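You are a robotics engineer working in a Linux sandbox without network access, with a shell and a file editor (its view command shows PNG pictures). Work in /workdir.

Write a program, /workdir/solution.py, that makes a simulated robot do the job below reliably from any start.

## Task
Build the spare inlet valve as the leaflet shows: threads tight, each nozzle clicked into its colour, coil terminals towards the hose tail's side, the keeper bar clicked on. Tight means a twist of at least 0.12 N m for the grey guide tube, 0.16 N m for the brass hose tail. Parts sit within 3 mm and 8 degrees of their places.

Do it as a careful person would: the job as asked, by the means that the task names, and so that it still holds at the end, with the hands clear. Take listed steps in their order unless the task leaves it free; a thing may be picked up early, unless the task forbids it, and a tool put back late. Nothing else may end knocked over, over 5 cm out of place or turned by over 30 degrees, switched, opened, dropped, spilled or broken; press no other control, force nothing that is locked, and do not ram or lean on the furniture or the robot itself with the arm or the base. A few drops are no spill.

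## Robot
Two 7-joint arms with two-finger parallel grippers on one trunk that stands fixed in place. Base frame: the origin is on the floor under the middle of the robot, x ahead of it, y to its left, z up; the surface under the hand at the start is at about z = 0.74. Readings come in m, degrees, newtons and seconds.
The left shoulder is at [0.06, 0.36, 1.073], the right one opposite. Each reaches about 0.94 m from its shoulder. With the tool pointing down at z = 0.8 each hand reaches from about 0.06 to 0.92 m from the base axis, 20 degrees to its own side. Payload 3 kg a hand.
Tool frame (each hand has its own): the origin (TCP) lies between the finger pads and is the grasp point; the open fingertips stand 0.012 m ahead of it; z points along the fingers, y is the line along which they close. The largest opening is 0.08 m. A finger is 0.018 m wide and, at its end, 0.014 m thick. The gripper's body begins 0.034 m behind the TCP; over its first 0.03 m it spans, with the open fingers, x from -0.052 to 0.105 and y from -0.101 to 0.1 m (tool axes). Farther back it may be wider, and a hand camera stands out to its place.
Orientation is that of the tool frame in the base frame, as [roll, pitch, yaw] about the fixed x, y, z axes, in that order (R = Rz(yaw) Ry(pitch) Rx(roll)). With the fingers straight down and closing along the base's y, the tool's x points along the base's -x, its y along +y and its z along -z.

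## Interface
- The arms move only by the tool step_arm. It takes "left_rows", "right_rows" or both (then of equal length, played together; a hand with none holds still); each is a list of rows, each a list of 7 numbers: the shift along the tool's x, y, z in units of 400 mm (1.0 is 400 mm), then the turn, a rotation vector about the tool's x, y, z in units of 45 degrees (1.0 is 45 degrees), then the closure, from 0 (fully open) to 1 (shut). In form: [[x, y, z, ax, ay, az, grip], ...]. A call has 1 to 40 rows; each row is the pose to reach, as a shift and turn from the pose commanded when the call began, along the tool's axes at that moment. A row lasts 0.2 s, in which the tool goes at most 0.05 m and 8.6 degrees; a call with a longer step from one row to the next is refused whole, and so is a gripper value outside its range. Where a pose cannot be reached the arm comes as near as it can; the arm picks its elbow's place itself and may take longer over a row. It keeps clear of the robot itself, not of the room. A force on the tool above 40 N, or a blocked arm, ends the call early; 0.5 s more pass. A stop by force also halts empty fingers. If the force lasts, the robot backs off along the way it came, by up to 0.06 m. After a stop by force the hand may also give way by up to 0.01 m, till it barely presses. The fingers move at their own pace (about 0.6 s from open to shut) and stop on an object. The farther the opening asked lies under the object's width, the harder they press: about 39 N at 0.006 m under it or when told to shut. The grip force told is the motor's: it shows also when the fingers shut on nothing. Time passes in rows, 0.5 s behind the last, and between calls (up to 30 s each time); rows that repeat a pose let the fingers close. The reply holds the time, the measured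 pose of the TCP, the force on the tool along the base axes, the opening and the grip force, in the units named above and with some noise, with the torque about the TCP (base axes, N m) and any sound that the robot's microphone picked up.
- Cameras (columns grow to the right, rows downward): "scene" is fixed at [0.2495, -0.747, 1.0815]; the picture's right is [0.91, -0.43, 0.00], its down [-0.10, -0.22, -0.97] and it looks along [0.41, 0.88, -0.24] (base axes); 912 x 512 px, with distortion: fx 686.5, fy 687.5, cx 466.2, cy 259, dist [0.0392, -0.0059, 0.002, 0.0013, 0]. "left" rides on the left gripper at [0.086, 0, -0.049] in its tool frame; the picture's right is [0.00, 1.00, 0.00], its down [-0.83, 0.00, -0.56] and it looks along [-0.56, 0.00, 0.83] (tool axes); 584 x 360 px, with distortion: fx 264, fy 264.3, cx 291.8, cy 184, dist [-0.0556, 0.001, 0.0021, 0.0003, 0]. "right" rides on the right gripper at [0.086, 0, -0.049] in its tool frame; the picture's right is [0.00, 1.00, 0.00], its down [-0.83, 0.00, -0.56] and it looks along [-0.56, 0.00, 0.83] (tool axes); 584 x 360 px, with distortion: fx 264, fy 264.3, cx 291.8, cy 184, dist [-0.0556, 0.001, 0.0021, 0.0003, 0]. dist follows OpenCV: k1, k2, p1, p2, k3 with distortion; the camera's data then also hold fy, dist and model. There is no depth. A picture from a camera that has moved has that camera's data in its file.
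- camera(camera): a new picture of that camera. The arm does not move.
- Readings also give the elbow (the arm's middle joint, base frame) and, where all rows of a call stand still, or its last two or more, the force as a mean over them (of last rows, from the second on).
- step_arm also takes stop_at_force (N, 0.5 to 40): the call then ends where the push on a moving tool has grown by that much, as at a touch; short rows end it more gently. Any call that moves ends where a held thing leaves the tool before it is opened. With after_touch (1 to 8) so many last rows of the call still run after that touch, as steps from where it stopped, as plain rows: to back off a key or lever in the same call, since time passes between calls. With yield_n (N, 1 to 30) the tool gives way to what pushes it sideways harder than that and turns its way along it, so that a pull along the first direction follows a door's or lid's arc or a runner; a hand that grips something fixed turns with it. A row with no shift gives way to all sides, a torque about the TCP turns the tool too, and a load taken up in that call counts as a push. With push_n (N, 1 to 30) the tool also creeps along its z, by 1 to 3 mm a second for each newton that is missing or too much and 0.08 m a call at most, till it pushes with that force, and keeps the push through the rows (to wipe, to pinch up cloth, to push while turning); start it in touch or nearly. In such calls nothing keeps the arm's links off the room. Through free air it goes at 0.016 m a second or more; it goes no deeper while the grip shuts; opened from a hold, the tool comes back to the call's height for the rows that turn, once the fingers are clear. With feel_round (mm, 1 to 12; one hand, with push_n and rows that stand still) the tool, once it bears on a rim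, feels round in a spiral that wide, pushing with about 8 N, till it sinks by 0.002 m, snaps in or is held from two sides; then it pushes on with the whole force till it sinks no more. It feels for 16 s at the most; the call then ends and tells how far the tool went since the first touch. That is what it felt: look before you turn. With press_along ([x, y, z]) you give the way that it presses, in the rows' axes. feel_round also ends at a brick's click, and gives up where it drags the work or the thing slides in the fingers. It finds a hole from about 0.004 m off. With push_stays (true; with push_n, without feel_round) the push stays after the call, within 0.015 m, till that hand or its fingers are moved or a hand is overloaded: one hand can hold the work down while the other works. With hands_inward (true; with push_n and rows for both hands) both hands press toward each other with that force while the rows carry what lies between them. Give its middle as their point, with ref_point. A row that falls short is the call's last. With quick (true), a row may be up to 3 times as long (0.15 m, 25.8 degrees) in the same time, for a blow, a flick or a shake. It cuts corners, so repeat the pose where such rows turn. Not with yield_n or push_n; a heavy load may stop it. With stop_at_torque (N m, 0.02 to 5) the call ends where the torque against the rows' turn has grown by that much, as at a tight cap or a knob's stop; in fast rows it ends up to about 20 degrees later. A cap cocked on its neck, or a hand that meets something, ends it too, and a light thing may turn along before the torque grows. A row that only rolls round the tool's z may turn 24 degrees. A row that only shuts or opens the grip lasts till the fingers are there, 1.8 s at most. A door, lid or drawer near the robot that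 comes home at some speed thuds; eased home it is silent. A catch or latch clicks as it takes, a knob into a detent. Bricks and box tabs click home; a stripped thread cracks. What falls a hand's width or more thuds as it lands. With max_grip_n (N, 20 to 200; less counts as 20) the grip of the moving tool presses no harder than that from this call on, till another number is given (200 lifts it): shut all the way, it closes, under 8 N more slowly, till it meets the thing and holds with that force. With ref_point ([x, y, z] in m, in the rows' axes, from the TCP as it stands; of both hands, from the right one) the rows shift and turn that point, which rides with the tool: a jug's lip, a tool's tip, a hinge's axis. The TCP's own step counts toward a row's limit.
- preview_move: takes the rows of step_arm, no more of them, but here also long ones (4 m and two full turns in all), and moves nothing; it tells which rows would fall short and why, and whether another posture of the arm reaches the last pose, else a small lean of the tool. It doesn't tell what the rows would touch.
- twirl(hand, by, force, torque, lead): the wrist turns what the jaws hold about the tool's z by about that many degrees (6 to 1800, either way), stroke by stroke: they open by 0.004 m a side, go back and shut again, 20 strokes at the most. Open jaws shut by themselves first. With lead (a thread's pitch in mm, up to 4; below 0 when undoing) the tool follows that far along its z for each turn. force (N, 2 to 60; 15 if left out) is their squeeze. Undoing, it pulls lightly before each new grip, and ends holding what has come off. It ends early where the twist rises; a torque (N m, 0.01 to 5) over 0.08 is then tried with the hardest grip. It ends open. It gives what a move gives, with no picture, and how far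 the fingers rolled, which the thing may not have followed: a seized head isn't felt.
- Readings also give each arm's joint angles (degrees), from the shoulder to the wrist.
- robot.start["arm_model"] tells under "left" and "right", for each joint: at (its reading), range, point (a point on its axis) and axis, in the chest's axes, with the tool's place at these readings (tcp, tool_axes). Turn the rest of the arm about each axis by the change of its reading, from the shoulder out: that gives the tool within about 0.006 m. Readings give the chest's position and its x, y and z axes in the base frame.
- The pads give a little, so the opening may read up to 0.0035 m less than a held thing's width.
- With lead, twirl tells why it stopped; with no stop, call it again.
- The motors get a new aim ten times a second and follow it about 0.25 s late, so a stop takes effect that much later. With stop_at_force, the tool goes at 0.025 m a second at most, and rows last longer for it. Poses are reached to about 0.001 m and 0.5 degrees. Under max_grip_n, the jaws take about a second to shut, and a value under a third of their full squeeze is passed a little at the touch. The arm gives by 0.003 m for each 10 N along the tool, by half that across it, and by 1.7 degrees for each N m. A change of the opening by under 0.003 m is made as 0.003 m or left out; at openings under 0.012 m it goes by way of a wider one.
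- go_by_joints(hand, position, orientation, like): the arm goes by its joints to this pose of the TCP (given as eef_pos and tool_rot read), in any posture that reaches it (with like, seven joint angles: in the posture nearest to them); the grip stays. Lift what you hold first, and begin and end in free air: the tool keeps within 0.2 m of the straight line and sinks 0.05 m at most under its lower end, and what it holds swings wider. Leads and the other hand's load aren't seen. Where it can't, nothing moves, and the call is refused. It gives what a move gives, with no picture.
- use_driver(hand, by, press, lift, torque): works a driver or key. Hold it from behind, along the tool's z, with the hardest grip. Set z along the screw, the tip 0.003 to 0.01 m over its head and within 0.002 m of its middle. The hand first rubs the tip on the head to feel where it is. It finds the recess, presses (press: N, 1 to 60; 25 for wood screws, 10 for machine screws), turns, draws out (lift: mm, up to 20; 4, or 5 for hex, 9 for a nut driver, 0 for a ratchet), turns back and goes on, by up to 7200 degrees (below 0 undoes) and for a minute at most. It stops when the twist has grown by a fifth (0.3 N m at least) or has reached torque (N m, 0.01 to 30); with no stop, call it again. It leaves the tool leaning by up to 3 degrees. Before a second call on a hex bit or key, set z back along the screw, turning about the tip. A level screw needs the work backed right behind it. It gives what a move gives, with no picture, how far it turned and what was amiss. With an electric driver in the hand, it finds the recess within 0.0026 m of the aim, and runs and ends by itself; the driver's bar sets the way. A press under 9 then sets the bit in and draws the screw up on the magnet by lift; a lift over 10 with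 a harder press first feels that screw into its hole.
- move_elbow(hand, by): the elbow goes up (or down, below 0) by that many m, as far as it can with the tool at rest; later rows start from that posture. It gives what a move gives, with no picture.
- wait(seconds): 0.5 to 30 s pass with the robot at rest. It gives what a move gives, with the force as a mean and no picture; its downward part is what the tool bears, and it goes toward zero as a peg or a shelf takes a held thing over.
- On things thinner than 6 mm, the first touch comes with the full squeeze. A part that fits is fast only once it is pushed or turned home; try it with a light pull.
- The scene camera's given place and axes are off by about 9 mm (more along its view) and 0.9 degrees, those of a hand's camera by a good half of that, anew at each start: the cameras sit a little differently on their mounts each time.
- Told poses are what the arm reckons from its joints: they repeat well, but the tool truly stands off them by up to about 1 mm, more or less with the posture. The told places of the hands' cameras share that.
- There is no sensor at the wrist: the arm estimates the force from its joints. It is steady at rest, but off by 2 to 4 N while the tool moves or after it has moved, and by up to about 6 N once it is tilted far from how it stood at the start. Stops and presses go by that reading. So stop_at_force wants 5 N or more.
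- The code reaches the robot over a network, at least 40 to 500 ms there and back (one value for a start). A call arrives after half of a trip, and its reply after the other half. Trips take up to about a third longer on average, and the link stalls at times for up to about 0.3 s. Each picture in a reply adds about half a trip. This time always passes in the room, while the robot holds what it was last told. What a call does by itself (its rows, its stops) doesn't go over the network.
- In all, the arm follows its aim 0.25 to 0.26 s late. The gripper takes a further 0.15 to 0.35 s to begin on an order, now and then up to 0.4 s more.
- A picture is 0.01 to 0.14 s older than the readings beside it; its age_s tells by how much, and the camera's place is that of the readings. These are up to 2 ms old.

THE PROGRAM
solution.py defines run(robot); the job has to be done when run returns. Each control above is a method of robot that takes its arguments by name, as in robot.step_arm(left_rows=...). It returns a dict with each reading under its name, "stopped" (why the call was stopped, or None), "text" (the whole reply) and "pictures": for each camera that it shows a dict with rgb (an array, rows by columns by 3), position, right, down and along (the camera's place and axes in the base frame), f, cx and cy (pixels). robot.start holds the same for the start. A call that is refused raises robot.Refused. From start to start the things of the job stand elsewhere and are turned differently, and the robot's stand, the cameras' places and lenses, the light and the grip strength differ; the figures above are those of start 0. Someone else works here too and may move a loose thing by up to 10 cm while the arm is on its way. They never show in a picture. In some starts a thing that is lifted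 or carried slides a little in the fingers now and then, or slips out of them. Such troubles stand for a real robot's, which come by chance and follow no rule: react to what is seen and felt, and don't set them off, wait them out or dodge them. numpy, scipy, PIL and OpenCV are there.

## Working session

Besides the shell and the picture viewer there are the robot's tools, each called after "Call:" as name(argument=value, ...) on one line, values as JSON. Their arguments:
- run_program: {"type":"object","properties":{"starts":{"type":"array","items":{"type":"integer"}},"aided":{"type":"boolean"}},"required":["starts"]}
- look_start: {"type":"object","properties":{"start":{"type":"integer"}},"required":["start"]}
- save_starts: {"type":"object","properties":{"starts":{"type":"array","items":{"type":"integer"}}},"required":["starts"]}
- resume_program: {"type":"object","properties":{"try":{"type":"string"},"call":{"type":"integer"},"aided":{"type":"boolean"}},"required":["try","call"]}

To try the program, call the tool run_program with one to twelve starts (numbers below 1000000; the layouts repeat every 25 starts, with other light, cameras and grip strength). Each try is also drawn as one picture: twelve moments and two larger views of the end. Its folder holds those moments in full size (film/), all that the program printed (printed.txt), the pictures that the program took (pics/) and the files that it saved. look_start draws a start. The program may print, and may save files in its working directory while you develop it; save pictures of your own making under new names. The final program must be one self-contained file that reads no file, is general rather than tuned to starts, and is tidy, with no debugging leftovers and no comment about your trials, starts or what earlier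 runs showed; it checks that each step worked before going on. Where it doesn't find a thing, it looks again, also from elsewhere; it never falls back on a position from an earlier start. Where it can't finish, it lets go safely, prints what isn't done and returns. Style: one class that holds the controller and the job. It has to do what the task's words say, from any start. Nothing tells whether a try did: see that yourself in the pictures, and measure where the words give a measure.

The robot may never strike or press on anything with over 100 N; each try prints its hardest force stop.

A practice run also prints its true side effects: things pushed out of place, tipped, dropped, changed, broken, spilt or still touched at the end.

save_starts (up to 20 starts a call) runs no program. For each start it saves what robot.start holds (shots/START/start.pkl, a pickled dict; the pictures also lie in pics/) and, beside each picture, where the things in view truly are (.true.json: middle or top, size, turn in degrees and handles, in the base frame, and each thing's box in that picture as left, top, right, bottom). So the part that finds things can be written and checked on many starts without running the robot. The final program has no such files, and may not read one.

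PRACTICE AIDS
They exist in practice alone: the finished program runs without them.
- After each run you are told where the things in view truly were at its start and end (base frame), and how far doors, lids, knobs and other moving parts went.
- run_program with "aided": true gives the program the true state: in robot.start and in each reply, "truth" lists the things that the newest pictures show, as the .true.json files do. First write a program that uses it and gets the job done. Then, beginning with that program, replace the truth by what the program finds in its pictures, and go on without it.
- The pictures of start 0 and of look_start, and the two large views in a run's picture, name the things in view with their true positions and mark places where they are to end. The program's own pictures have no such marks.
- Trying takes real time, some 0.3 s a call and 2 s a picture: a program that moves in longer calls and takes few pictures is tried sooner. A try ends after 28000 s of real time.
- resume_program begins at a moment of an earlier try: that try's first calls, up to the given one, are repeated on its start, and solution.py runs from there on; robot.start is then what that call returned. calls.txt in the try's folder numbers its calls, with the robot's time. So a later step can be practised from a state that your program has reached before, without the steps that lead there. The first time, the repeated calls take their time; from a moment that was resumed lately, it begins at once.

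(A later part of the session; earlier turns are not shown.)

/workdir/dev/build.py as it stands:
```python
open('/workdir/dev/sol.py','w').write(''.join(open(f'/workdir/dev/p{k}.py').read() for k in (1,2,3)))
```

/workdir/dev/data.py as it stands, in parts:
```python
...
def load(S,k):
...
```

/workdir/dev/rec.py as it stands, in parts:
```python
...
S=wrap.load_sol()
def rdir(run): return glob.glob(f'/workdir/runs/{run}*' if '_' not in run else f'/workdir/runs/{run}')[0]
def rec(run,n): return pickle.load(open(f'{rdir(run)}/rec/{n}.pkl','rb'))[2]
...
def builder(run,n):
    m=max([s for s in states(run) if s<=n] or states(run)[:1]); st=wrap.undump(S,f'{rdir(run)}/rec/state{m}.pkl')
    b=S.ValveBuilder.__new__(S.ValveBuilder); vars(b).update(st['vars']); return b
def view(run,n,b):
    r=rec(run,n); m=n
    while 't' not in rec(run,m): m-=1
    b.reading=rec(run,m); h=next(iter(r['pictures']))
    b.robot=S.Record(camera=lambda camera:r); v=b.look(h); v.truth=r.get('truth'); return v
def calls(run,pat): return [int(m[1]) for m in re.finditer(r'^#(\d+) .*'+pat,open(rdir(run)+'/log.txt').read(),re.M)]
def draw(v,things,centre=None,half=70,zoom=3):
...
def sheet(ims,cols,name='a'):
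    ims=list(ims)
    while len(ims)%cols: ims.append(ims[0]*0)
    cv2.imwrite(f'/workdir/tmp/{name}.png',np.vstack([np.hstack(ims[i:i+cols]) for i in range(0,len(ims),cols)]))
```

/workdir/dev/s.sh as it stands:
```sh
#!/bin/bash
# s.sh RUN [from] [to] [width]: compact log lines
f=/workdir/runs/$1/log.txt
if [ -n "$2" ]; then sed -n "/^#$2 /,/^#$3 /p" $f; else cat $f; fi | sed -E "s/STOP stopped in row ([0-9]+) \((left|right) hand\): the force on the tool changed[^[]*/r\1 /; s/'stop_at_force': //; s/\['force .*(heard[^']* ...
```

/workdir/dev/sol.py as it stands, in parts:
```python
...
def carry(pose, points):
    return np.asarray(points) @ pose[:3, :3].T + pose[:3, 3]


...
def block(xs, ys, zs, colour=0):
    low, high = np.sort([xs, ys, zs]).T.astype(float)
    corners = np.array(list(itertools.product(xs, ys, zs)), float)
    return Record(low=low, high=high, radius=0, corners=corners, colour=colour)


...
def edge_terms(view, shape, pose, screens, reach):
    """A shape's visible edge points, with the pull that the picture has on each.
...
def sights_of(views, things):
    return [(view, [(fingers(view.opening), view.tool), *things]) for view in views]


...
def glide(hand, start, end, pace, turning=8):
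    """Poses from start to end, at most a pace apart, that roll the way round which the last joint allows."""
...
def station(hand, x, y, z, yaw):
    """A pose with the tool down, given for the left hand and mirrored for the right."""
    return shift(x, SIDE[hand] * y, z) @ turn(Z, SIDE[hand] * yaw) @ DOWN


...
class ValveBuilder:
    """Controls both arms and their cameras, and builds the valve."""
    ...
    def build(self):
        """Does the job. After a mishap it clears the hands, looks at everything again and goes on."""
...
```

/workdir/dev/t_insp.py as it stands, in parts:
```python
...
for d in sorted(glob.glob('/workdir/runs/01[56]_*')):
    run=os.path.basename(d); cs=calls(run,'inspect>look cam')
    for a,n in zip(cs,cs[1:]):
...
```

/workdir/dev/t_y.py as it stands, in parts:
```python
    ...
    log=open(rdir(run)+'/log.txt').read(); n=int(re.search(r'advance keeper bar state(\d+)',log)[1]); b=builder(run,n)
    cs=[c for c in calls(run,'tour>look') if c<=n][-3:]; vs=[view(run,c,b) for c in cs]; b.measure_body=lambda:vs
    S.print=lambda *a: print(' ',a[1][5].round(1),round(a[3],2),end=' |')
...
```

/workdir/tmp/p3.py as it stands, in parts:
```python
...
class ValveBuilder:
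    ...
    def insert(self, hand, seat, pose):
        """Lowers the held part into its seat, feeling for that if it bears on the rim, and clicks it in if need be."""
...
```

```bash
cd /workdir; python3 - <<'E'
import pickle,sys
sys.path.insert(0,'dev')
from rec import *
for run in ('017_start8','020_start33'):
  for n in range(9,40):
    r=rec(run,n)
    if 't' in r: print(run[-2:],n,r['t'],'L',np.round(np.array(r['left_eef_pos'])*1000),np.round(np.array(r['left_elbow'])*1000),'R',np.round(np.array(r['right_eef_pos'])*1000),r.get('heard'))
E
python3 - <<'E'
import pickle
r=pickle.load(open('/workdir/runs/017_start8/rec/start.pkl','rb')); print(r.keys()); print([ (t['name'],t['centre']) for t in r['truth'] if 'tube' in t['name']])
E
ls runs/017_start8/film | head -20
```

```text
t8 10 12.0 L [660. 130. 950.] [ 261.  320. 1327.] R [ 660. -129.  950.] None
t8 13 17.1 L [480. 470. 960.] [  88.  367. 1398.] R [ 660. -130.  950.] None
t8 14 20.1 L [480. 470. 960.] [  88.  367. 1398.] R [633. 110. 880.] None
t8 16 23.9 L [480. 470. 960.] [  88.  367. 1398.] R [613. 128. 881.] None
t8 18 27.3 L [480. 470. 960.] [  88.  367. 1398.] R [632. 129. 880.] None
t8 20 33.5 L [480. 470. 961.] [  88.  367. 1398.] R [ 479. -470.  960.] None
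t8 21 37.3 L [633. 108. 880.] [ 276.  309. 1312.] R [ 480. -470.  960.] None
t8 23 41.1 L [612.  88. 880.] [ 255.  275. 1321.] R [ 480. -470.  960.] None
t8 25 44.5 L [633.  89. 880.] [ 257.  253. 1311.] R [ 480. -470.  960.] None
t8 27 79.6 L [645. 296. 826.] [ 284.  353. 1311.] R [ 480. -470.  960.] None
t8 29 83.6 L [645. 296. 821.] [ 282.  318. 1308.] R [ 480. -470.  960.] None
t8 31 85.9 L [645. 296. 809.] [ 288.  316. 1302.] R [ 480. -470.  960.] None
t8 32 88.1 L [644. 295. 781.] [ 303.  314. 1287.] R [ 480. -470.  960.] None
t8 33 89.4 L [644. 295. 781.] [ 303.  314. 1287.] R [ 480. -470.  960.] None
t8 34 94.8 L [709. 110. 827.] [ 325.  276. 1245.] R [ 480. -470.  960.] None
t8 35 98.7 L [710. 110. 803.] [ 332.  273. 1232.] R [ 480. -470.  960.] thud
t8 36 100.3 L [710. 110. 803.] [ 332.  273. 1232.] R [ 480. -470.  960.] thud
t8 37 103.6 L [632. 110. 880.] [ 278.  316. 1312.] R [ 480. -470.  960.] None
t8 39 107.6 L [612.  90. 879.] [ 257.  281. 1321.] R [ 480. -470.  960.] None
33 10 12.3 L [660. 130. 950.] [ 261.  319. 1327.] R [ 660. -130.  950.] None
33 13 17.4 L [480. 471. 960.] [  88.  369. 1398.] R [ 660. -130.  950.] None
33 14 20.4 L [480. 471. 960.] [  88.  369. 1398.] R [632. 110. 879.] None
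33 16 24.5 L [480. 470. 960.] [  88.  368. 1398.] R [612. 130. 880.] None
33 18 28.0 L [480. 470. 960.] [  88.  368. 1398.] R [632. 130. 880.] None
33 20 34.2 L [480. 470. 960.] [  88.  368. 1398.] R [ 479. -470.  961.] None
33 21 37.9 L [632. 110. 880.] [ 275.  308. 1314.] R [ 479. -470.  960.] None
33 23 42.0 L [612.  90. 880.] [ 254.  274. 1321.] R [ 479. -470.  960.] None
33 25 45.5 L [632.  90. 880.] [ 255.  252. 1311.] R [ 479. -470.  960.] None
33 27 78.6 L [645. 296. 826.] [ 283.  351. 1311.] R [ 479. -470.  960.] None
33 29 82.8 L [645. 296. 821.] [ 282.  316. 1308.] R [ 479. -470.  961.] None
33 31 85.6 L [645. 296. 856.] [ 264.  319. 1325.] R [ 479. -470.  960.] None
33 32 88.7 L [479. 470. 960.] [  84.  380. 1398.] R [ 479. -470.  961.] None
33 33 93.3 L [633. 110. 880.] [ 267.  288. 1315.] R [ 479. -470.  960.] None
33 35 97.4 L [613.  90. 880.] [ 246.  257. 1321.] R [ 479. -470.  961.] None
33 37 100.9 L [634.  89. 880.] [ 246.  231. 1308.] R [ 479. -470.  961.] None
33 39 104.6 L [537. 239. 990.] [ 123.  350. 1393.] R [ 537. -238.  991.] None
dict_keys(['stopped', 'text', 't', 'left_eef_pos', 'left_tool_rot', 'left_contact_force', 'left_torque', 'left_gripper_width', 'left_finger_force', 'left_joint angles', 'left_elbow', 'right_eef_pos', 'right_tool_rot', 'right_contact_force', 'right_torque', 'right_gripper_width', 'right_finger_force', 'right_joint angles', 'right_elbow', 'chest position', 'chest axes', 'truth', 'pictures', 'arm_model'])
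[('grey guide tube', [0.5, 0.36, 0.764]), ('grey guide tube', [0.598, 0.345, 0.779]), ('grey guide tube', [0.628, 0.408, 0.758]), ('grey guide tube', [0.756, 0.442, 0.753])]
00_0s.png
01_41s.png
02_117s.png
03_190s.png
04_267s.png
05_378s.png
06_580s.png
07_812s.png
08_1065s.png
09_1260s.png
10_1487s.png
11_1695s.png
```

```bash
cd /workdir; cat > dev/pr_wait.py <<'E'
import os
last=[None]
def watch():
    c=px.robot.camera(camera='scene'); T=[(x['centre'],x['yaw'],x['tilt']) for x in c.get('truth') or [] if 'tube' in x['name'] and x['centre'][0]<.55]
    if T!=last[0] or c.get('heard'): print('T',px.n,px.t,T,c.get('heard'))
    last[0]=T
    if px.t>150: raise SystemError
if os.getcwd().endswith('33'):
    for k in range(80):
        b.play({h:S.glide(h,b.aim[h],S.station(h,520+100*(k%2),200+200*(k%2),1000,60*(k%2)),20) for h in S.SIDE}); watch()
else:
    play=b.play
    def p(*a,**k):
        r=play(*a,**k); watch(); return r
    b.play=p; b.build()
E
```

```text
(no output)
```

Call:
run_program(starts=[8,33], aided=true)

```text
start 8: the program ran to its end; ended at 48 s after 38 calls; force stops 0; side effects: none; picture: runs/022_start8/film.png
truly, at the start (base frame, m): diaphragm plunger middle [0.468, 0.03, 0.747], turned -102.0 degrees; blue solenoid coil middle [0.467, -0.145, 0.754], turned 95.0 degrees; diaphragm plunger middle [0.761, 0.122, 0.764], turned 173.0 degrees; blue solenoid coil middle [0.6, -0.055, 0.766], turned -90.0 degrees; diaphragm plunger middle [0.758, 0.183, 0.764], turned 71.0 degrees; blue solenoid coil middle [0.762, -0.057, 0.766], turned -18.0 degrees; diaphragm plunger middle [0.517, 0.228, 0.764], turned 115.0 degrees; blue solenoid coil middle [0.757, 0.016, 0.766], turned 174.0 degrees; orange inlet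 strainer middle [0.645, 0.296, 0.765], turned 8.0 degrees; grey guide tube middle [0.5, 0.36, 0.764], turned 89.0 degrees; red flow nozzle middle [0.537, -0.22, 0.747], turned -80.0 degrees; grey guide tube middle [0.598, 0.345, 0.779], turned -90.0 degrees; yellow flow nozzle middle [0.558, -0.181, 0.758], turned 160.0 degrees; grey guide tube middle [0.628, 0.408, 0.758], turned -90.0 degrees; green flow nozzle middle [0.614, -0.23, 0.747], turned -167.0 degrees; grey guide tube middle [0.756, 0.442, 0.753], turned 124.0 degrees
truly, at the end (base frame, m): diaphragm plunger middle [0.468, 0.03, 0.747], turned -102.0 degrees; blue solenoid coil middle [0.467, -0.145, 0.754], turned 95.0 degrees; diaphragm plunger middle [0.761, 0.122, 0.764], turned 173.0 degrees; blue solenoid coil middle [0.6, -0.055, 0.766], turned -90.0 degrees; diaphragm plunger middle [0.758, 0.183, 0.764], turned 71.0 degrees; blue solenoid coil middle [0.762, -0.057, 0.766], turned -18.0 degrees; diaphragm plunger middle [0.517, 0.228, 0.764], turned 115.0 degrees; blue solenoid coil middle [0.757, 0.016, 0.766], turned 174.0 degrees; orange inlet strainer middle [0.645, 0.296, 0.765], turned 8.0 degrees; grey guide tube middle [0.5, 0.36, 0.764], turned 89.0 degrees; red flow nozzle middle [0.537, -0.22, 0.747], turned -80.0 degrees; grey guide tube middle [0.598, 0.345, 0.779], turned -90.0 degrees; yellow flow nozzle middle [0.558, -0.181, 0.758], turned 160.0 degrees; grey guide tube middle [0.628, 0.408, 0.758], turned -90.0 degrees; green flow nozzle middle [0.614, -0.23, 0.747], turned -167.0 degrees; grey guide tube middle [0.756, 0.442, 0.753], turned 124.0 degrees
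kdir/dev/wrap.py", line 16, in dump
    p=pickle.Pickler(f); p.persistent_id=lambda o: ids.get(id(o)); p.dump(obj)
                                                                   ~~~~~~^^^^^
_pickle.PicklingError: Can't pickle <function p at 0x7ff79cc05300>: attribute lookup p on __main__ failed

mishaps 0 done 0 real 82 MB 219

start 33: the program ran to its end; ended at 153 s after 90 calls; force stops 0; side effects: none; picture: runs/022_start33/film.png
truly, at the start (base frame, m): diaphragm plunger middle [0.468, 0.03, 0.747], turned -102.0 degrees; blue solenoid coil middle [0.467, -0.145, 0.754], turned 95.0 degrees; diaphragm plunger middle [0.761, 0.122, 0.764], turned 173.0 degrees; blue solenoid coil middle [0.6, -0.055, 0.766], turned -90.0 degrees; diaphragm plunger middle [0.758, 0.183, 0.764], turned 71.0 degrees; blue solenoid coil middle [0.762, -0.057, 0.766], turned -18.0 degrees; diaphragm plunger middle [0.517, 0.228, 0.764], turned 115.0 degrees; blue solenoid coil middle [0.757, 0.016, 0.766], turned 174.0 degrees; orange inlet strainer middle [0.645, 0.296, 0.765], turned 8.0 degrees; grey guide tube middle [0.5, 0.36, 0.764], turned 89.0 degrees; red flow nozzle middle [0.537, -0.22, 0.747], turned -80.0 degrees; grey guide tube middle [0.598, 0.345, 0.779], turned -90.0 degrees; yellow flow nozzle middle [0.558, -0.181, 0.758], turned 160.0 degrees; grey guide tube middle [0.628, 0.408, 0.758], turned -90.0 degrees; green flow nozzle middle [0.614, -0.23, 0.747], turned -167.0 degrees; grey guide tube middle [0.756, 0.442, 0.753], turned 124.0 degrees
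truly, at the end (base frame, m): diaphragm plunger middle [0.468, 0.03, 0.747], turned -102.0 degrees; blue solenoid coil middle [0.467, -0.145, 0.754], turned 95.0 degrees; diaphragm plunger middle [0.761, 0.122, 0.764], turned 173.0 degrees; blue solenoid coil middle [0.6, -0.055, 0.766], turned -90.0 degrees; diaphragm plunger middle [0.758, 0.183, 0.764], turned 71.0 degrees; blue solenoid coil middle [0.762, -0.057, 0.766], turned -18.0 degrees; diaphragm plunger middle [0.517, 0.228, 0.764], turned 115.0 degrees; blue solenoid coil middle [0.757, 0.016, 0.766], turned 174.0 degrees; orange inlet strainer middle [0.645, 0.296, 0.765], turned 8.0 degrees; grey guide tube middle [0.5, 0.36, 0.764], turned 89.0 degrees; red flow nozzle middle [0.537, -0.22, 0.747], turned -80.0 degrees; grey guide tube middle [0.598, 0.345, 0.779], turned -90.0 degrees; yellow flow nozzle middle [0.558, -0.181, 0.758], turned 160.0 degrees; grey guide tube middle [0.628, 0.408, 0.758], turned -90.0 degrees; green flow nozzle middle [0.614, -0.23, 0.747], turned -167.0 degrees; grey guide tube middle [0.756, 0.442, 0.753], turned 124.0 degrees
7, in run
    if cfg.get('probe'): exec(open(cfg['probe']).read(),dict(S=S,b=b,np=np,log=log,print=log,px=px))
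                         ~~~~^^^^^^^^^^^^^^^^^^^^^^^^^^^^^^^^^^^^^^^^^^^^^^^^^^^^^^^^^^^^^^^^^^^^^^^
  File "<string>", line 10, in <module>
  File "<string>", line 7, in watch
SystemError

mishaps 0 done 0 real 136 MB 127
```

```bash
cd /workdir; for s in 8 33; do echo == $s; grep -E "^T |thud" runs/022_start$s/log.txt | cut -c1-140; done; dev/s.sh 022_start8 25 45 | grep "^#" | grep -v look
```

```text
== 8
T 1 2.1 [([0.5, 0.36, 0.764], 89.0, 105)] None
== 33
T 1 2.1 [([0.5, 0.36, 0.764], 89.0, 105)] None
#25 t47 follow L[12] 633.2,89.4,879.9 F1,0,-1 w80.0/0
```

```bash
cd /workdir; cat > dev/pr_wait.py <<'E'
last=[None]
def watch():
    c=px.robot.camera(camera='scene'); T=[(x['centre'],x['yaw'],x['tilt']) for x in c.get('truth') or [] if ('tube' in x['name'] and x['centre'][0]<.55) or 'strainer' in x['name']]
    if T!=last[0] or c.get('heard'): print('T',px.n,px.t,T,c.get('heard'))
    last[0]=T
    if px.t>125: raise SystemError
play=S.ValveBuilder.play
def p(*a,**k):
    r=play(*a,**k); watch(); return r
S.ValveBuilder.play=p; b.build()
E
```

```text
(no output)
```

Call:
run_program(starts=[8,33], aided=true)

```text
start 8: the program ran to its end; ended at 128 s after 73 calls; force stops 0; side effects: valve guide0 on the floor; picture: runs/023_start8/film.png
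truly, at the start (base frame, m): diaphragm plunger middle [0.468, 0.03, 0.747], turned -102.0 degrees; blue solenoid coil middle [0.467, -0.145, 0.754], turned 95.0 degrees; diaphragm plunger middle [0.761, 0.122, 0.764], turned 173.0 degrees; blue solenoid coil middle [0.6, -0.055, 0.766], turned -90.0 degrees; diaphragm plunger middle [0.758, 0.183, 0.764], turned 71.0 degrees; blue solenoid coil middle [0.762, -0.057, 0.766], turned -18.0 degrees; diaphragm plunger middle [0.517, 0.228, 0.764], turned 115.0 degrees; blue solenoid coil middle [0.757, 0.016, 0.766], turned 174.0 degrees; orange inlet strainer middle [0.645, 0.296, 0.765], turned 8.0 degrees; grey guide tube middle [0.5, 0.36, 0.764], turned 89.0 degrees; red flow nozzle middle [0.537, -0.22, 0.747], turned -80.0 degrees; grey guide tube middle [0.598, 0.345, 0.779], turned -90.0 degrees; yellow flow nozzle middle [0.558, -0.181, 0.758], turned 160.0 degrees; grey guide tube middle [0.628, 0.408, 0.758], turned -90.0 degrees; green flow nozzle middle [0.614, -0.23, 0.747], turned -167.0 degrees; grey guide tube middle [0.756, 0.442, 0.753], turned 124.0 degrees
truly, at the end (base frame, m): diaphragm plunger middle [0.468, 0.03, 0.747], turned -102.0 degrees; blue solenoid coil middle [0.467, -0.145, 0.754], turned 95.0 degrees; diaphragm plunger middle [0.761, 0.122, 0.764], turned 173.0 degrees; blue solenoid coil middle [0.6, -0.055, 0.766], turned -90.0 degrees; diaphragm plunger middle [0.758, 0.183, 0.764], turned 71.0 degrees; blue solenoid coil middle [0.762, -0.057, 0.766], turned -18.0 degrees; diaphragm plunger middle [0.517, 0.228, 0.764], turned 115.0 degrees; blue solenoid coil middle [0.757, 0.016, 0.766], turned 174.0 degrees; orange inlet strainer middle [0.711, 0.11, 0.787], turned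 -55.0 degrees; grey guide tube middle [0.51, 0.592, 0.013], turned -97.0 degrees; red flow nozzle middle [0.537, -0.22, 0.747], turned -80.0 degrees; grey guide tube middle [0.598, 0.345, 0.779], turned -90.0 degrees; yellow flow nozzle middle [0.558, -0.182, 0.758], turned -110.0 degrees; grey guide tube middle [0.628, 0.408, 0.758], turned -89.0 degrees; green flow nozzle middle [0.614, -0.23, 0.747], turned -167.0 degrees; grey guide tube middle [0.756, 0.442, 0.753], turned 124.0 degrees
ide(hand, self.aim[hand], goal, pace) + [goal])
    ~~~~~~~~~~~^^^^^^^^^^^^^^^^^^^^^^^^^^^^^^^^^^^^^^^^^^^^^^^^^^^^^^^^
  File "/workdir/runs/023_start8/sol.py", line 1080, in follow
    stopped = self.play({hand: leg})
  File "<string>", line 9, in p
  File "<string>", line 6, in watch
SystemError

mishaps 0 done 1 real 156 MB 220

start 33: the program ran to its end; ended at 129 s after 70 calls; force stops 0; side effects: valve guide0 on the floor; picture: runs/023_start33/film.png
truly, at the start (base frame, m): diaphragm plunger middle [0.468, 0.03, 0.747], turned -102.0 degrees; blue solenoid coil middle [0.467, -0.145, 0.754], turned 95.0 degrees; diaphragm plunger middle [0.761, 0.122, 0.764], turned 173.0 degrees; blue solenoid coil middle [0.6, -0.055, 0.766], turned -90.0 degrees; diaphragm plunger middle [0.758, 0.183, 0.764], turned 71.0 degrees; blue solenoid coil middle [0.762, -0.057, 0.766], turned -18.0 degrees; diaphragm plunger middle [0.517, 0.228, 0.764], turned 115.0 degrees; blue solenoid coil middle [0.757, 0.016, 0.766], turned 174.0 degrees; orange inlet strainer middle [0.645, 0.296, 0.765], turned 8.0 degrees; grey guide tube middle [0.5, 0.36, 0.764], turned 89.0 degrees; red flow nozzle middle [0.537, -0.22, 0.747], turned -80.0 degrees; grey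 guide tube middle [0.598, 0.345, 0.779], turned -90.0 degrees; yellow flow nozzle middle [0.558, -0.181, 0.758], turned 160.0 degrees; grey guide tube middle [0.628, 0.408, 0.758], turned -90.0 degrees; green flow nozzle middle [0.614, -0.23, 0.747], turned -167.0 degrees; grey guide tube middle [0.756, 0.442, 0.753], turned 124.0 degrees
truly, at the end (base frame, m): diaphragm plunger middle [0.468, 0.03, 0.747], turned -102.0 degrees; blue solenoid coil middle [0.467, -0.145, 0.754], turned 95.0 degrees; diaphragm plunger middle [0.761, 0.122, 0.764], turned 173.0 degrees; blue solenoid coil middle [0.6, -0.055, 0.766], turned -90.0 degrees; blue solenoid coil middle [0.762, -0.057, 0.766], turned -18.0 degrees; diaphragm plunger middle [0.517, 0.228, 0.764], turned 115.0 degrees; blue solenoid coil middle [0.757, 0.016, 0.766], turned 174.0 degrees; red flow nozzle middle [0.537, -0.22, 0.747], turned -80.0 degrees; grey guide tube middle [0.598, 0.345, 0.779], turned -90.0 degrees; yellow flow nozzle middle [0.558, -0.182, 0.758], turned -110.0 degrees; grey guide tube middle [0.628, 0.408, 0.758], turned -89.0 degrees; green flow nozzle middle [0.614, -0.23, 0.747], turned -167.0 degrees; grey guide tube middle [0.756, 0.442, 0.753], turned 124.0 degrees; blue flow nozzle middle [0.643, -0.255, 0.747], turned -103.0 degrees; brass hose tail middle [0.568, 0.395, 0.771], turned -90.0 degrees; black keeper bar middle [0.543, 0.11, 0.763], turned -90.0 degrees
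    ~~~~~~~~~~~^^^^^^^^^^^^^^^^^^^^^^^^^^^^^^^^^^^^^^^^^^^^^^^^^^^^^^^^^^^^^^^^^^^^^^^^^^^^^^^^^^^^^^^^^^^^^^^^^^^^^^^
  File "/workdir/runs/023_start33/sol.py", line 1080, in follow
    stopped = self.play({hand: leg})
  File "<string>", line 9, in p
  File "<string>", line 6, in watch
SystemError

mishaps 0 done 1 real 153 MB 220
```

```bash
cd /workdir; for s in 8 33; do echo == $s; dev/s.sh 023_start$s 25 48 130 | grep -E "^(#|T )" | grep -v look; done
```

```text
== 8
#25 t47 follow L[12] 633.1,89.4,880.3 F-0,0,-2 w80.0/0
#27 t81 follow L[18] 645.4,295.7,826.4 F0,-0,1 w31.6/0
#29 t86 follow L[15] 644.9,295.2,820.7 F0,-0,2 w31.6/0
#31 t88 follow L[2] 645.0,296.1,808.8 F1,1,0 w17.5/0
#32 t91 reach_for><genexpr>>feel L[7] 644.4,295.9,780.9 F-1,0,-0 w17.5/0 {8}
#33 t92 grip L[1] 644.4,295.8,781.0 F-1,-0,-0 w6.6/36
T 33 92.2 [([0.645, 0.296, 0.765], 5.0, 0), ([0.5, 0.36, 0.764], 89.0, 105)] None
#34 t98 follow L[23] 710.3,109.4,827.1 F0,-0,0 w6.6/36
T 34 97.9 [([0.711, 0.11, 0.811], -55.0, 0), ([0.5, 0.36, 0.764], 89.0, 105)] None
#35 t102 feel L[15] 710.6,109.7,803.1 F-0,1,1 w6.6/36 {6} r14 ['heard: thud, thud, thud, thud']
T 35 101.6 [([0.711, 0.11, 0.787], -55.0, 0), ([0.523, 0.592, 0.025], -81.0, 129)] None
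#36 t104 grip L[1] 710.6,109.7,803.1 F-0,1,1 w14.8/0
T 36 103.5 [([0.711, 0.11, 0.787], -55.0, 0), ([0.425, 0.616, 0.013], -133.0, 105)] None
#37 t107 follow L[13] 632.3,110.0,880.2 F1,0,0 w80.0/0
T 37 107.0 [([0.711, 0.11, 0.787], -55.0, 0), ([0.51, 0.592, 0.013], -97.0, 105)] None
#39 t111 follow L[15] 612.6,90.3,880.2 F-2,-1,1 w80.0/0
#41 t115 follow L[12] 632.5,89.5,880.2 F-0,0,0 w80.0/0
#43 t121 follow L[14] 568.5,394.0,825.9 F-1,0,-1 w38.6/0
#45 t125 follow L[13] 568.2,394.3,825.7 F-0,1,1 w38.6/0
#47 t127 follow L[3] 568.2,395.0,814.0 F-1,0,1 w25.0/0
== 33
#25 t48 follow L[12] 631.5,90.0,880.1 F-0,2,0 w80.0/0
#27 t84 follow L[18] 644.8,295.1,825.9 F-1,1,1 w32.4/0
#29 t88 follow L[15] 644.7,295.5,821.4 F-1,-0,2 w32.4/0
#31 t91 follow L[2] 644.7,295.3,809.6 F-0,1,0 w18.3/0
#32 t94 reach_for><genexpr>>feel L[8] 645.3,295.2,781.5 F-0,0,2 w18.3/0 {8}
#33 t95 grip L[1] 645.1,295.4,781.1 F-0,0,1 w6.6/33
T 33 95.2 [([0.645, 0.296, 0.765], 7.0, 0), ([0.5, 0.36, 0.764], 89.0, 105)] None
#34 t101 follow L[23] 710.4,110.3,827.2 F-0,0,-0 w6.6/33
T 34 100.9 [([0.71, 0.11, 0.811], -53.0, 0), ([0.5, 0.36, 0.764], 89.0, 105)] None
#35 t105 feel L[16] 710.0,109.5,803.0 F-1,0,2 w7.0/33 {6} r16 
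T 35 105.1 [([0.711, 0.11, 0.787], -55.0, 0), ([0.448, 0.389, 0.751], -56.0, 100)] None
#36 t107 grip L[1] 710.1,109.7,803.0 F-1,0,2 w14.8/0 ['heard: thud, thud, thud']
T 36 107.0 [([0.711, 0.11, 0.787], -55.0, 0)] None
#37 t111 follow L[13] 633.3,110.9,879.8 F-2,0,1 w80.0/0
#39 t115 follow L[15] 613.8,89.9,879.9 F-1,0,1 w80.0/0
#41 t119 follow L[12] 632.8,90.0,880.2 F-0,1,0 w80.0/0
#43 t125 follow L[14] 568.8,395.4,826.2 F-1,0,1 w39.0/0
#45 t129 follow L[14] 569.4,395.2,826.8 F0,2,0 w39.0/0
T 45 129.0 [] None
```

```bash
cd /workdir/dev; cat > t_x.py <<'E'
from rec import *
from scipy.optimize import least_squares
np.set_printoptions(precision=1,suppress=True,linewidth=200)
def fit(run,n,cs,vals,free):
    b=builder(run,n); vs=[view(run,c,b) for c in cs]; vals=np.array(vals,float)
    th=[(S.BODY,b.body)]+[(p.kind.shape,p.pose) for p in b.parts]
    for reach in (6,5,4,3,3,2,2,1.5,1.5):
        A=[];y=[];w=[]
        for v,scr in S.sights_of(vs,th):
            sh=[S.block(vals[:2],vals[2:4],vals[4:])]
            pts,pulls,off,wt=S.edge_terms(v,sh,b.board,scr,reach)
            if not len(pts): continue
            loc=S.carry(S.inv(b.board),pts); pl=pulls@b.board[:3,:3]
            A.append(np.transpose([(abs(loc[:,k//2]-vals[k])<.01)*pl[:,k//2] for k in range(6)])); y.append(off); w.append(wt)
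        A=np.vstack(A);y=np.concatenate(y);w=np.concatenate(w)
        vals+=np.linalg.solve(A.T@(A*w[:,None])+np.diag([.3 if k in free else 1e9 for k in range(6)]),A.T@(w*y))
    print(run,vals,w.mean().round(2),len(w)); return b,vs,vals
ims=[]
for run in('020_start31','020_start13','020_start14','020_start29'):
    log=open(rdir(run)+'/log.txt').read(); n=int(re.search(r'advance \w+ nozzle state(\d+)',log)[1])
    cs=[c for c in calls(run,'inspect>look') if c>n][:14]
    fit(run,n,cs,[-135,40,-277,-253,0,13],(0,1,2,3,5))
    cs=[c for c in calls(run,'tour>look')][:12]
    n=int(re.search(r'advance strainer state(\d+)',log)[1])
    for v0 in([-28,28,88,110,0,12],[-28,28,-110,-88,0,12],[-135,-95,48,56,0,8]): b,vs,vals=fit(run,n,cs,v0,(0,1,2,3,5))
sheet([draw(v,[(S.FIXTURES,b.board)],None,zoom=2) for v in vs[-2:]],1)
E
python3 t_x.py
```

```text
020_start31 [-134.7   40.  -276.8 -252.9    0.    11.6] 0.66 713
020_start31 [-28.   28.1  88.  110.3   0.   11.3] 0.52 470
020_start31 [ -27.8   27.8 -110.   -88.2    0.    11.8] 0.62 585
020_start31 [-134.4  -95.    48.1   55.7    0.     7.8] 0.56 335
020_start13 [-135.5   39.1 -277.1 -253.2    0.    11.8] 0.45 444
020_start13 [-28.1  27.8  88.1 110.    0.   11.5] 0.63 534
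020_start13 [ -27.9   27.7 -109.8  -87.9    0.    11.6] 0.68 532
020_start13 [-134.7  -95.2   48.2   55.7    0.     7.9] 0.53 348
020_start14 [-134.7   39.9 -276.6 -252.8    0.    11.7] 0.6 530
020_start14 [-27.7  28.   88.3 110.2   0.   11.3] 0.62 501
020_start14 [ -27.9   27.9 -110.   -87.9    0.    11.5] 0.58 557
020_start14 [-134.8  -95.3   48.2   55.8    0.     7.7] 0.55 312
020_start29 [-134.7   40.1 -276.9 -253.     0.    11.9] 0.54 546
020_start29 [-28.   27.4  88.4 109.8   0.   12. ] 0.58 516
020_start29 [ -28.    27.6 -109.6  -87.9    0.    11.8] 0.65 586
020_start29 [-135.2  -95.7   48.4   55.9    0.     8.2] 0.51 371
```

View /workdir/tmp/a.png

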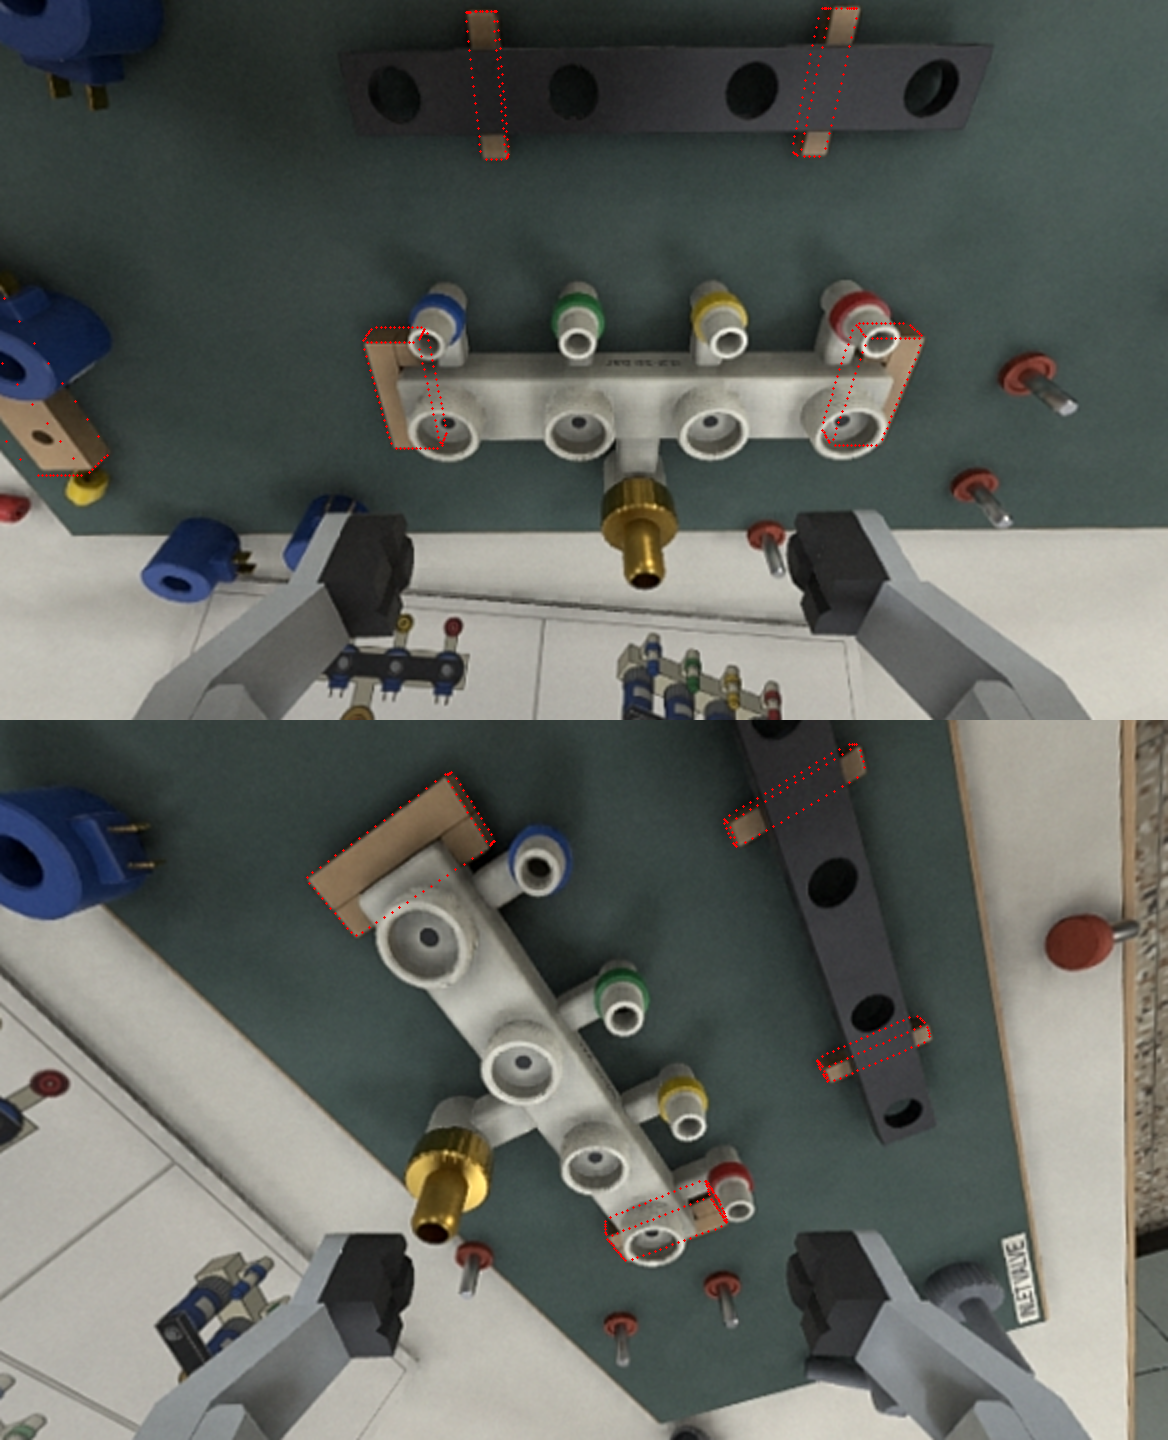

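```bash
cd /workdir; ls dev; cat dev/cfg.json; wc -l dev/p?.py
```

```text
__pycache__
ba.py
base.py
build.py
c.sh
cal2.pkl
cal2b.pkl
cal2c.pkl
cals.pkl
cfg.json
data.py
ed.py
lg.sh
lm.sh
locs.py
m_body.py
m_dots.py
m_fing.py
m_parts.py
m_parts2.py
meas.py
p1.017
p1.py
p2.017
p2.py
p3.017
p3.py
pr1.py
pr_wait.py
rec.py
replay.py
rj.py
rv.py
s.sh
sol.py
t_all.py
t_cal.py
t_col.py
t_det.py
t_dim.py
t_held.py
t_ho.py
t_insp.py
t_lab.py
t_leaf.py
t_leaf2.py
t_loc.py
t_mc.py
t_one.py
t_plan.py
t_post.py
t_rev.py
t_show.py
t_why.py
t_x.py
t_x2.py
t_y.py
tt.py
view.py
wrap.py
{"probe":"/workdir/dev/pr_wait.py"}
  796 dev/p1.py
  205 dev/p2.py
  781 dev/p3.py
 1782 total
```

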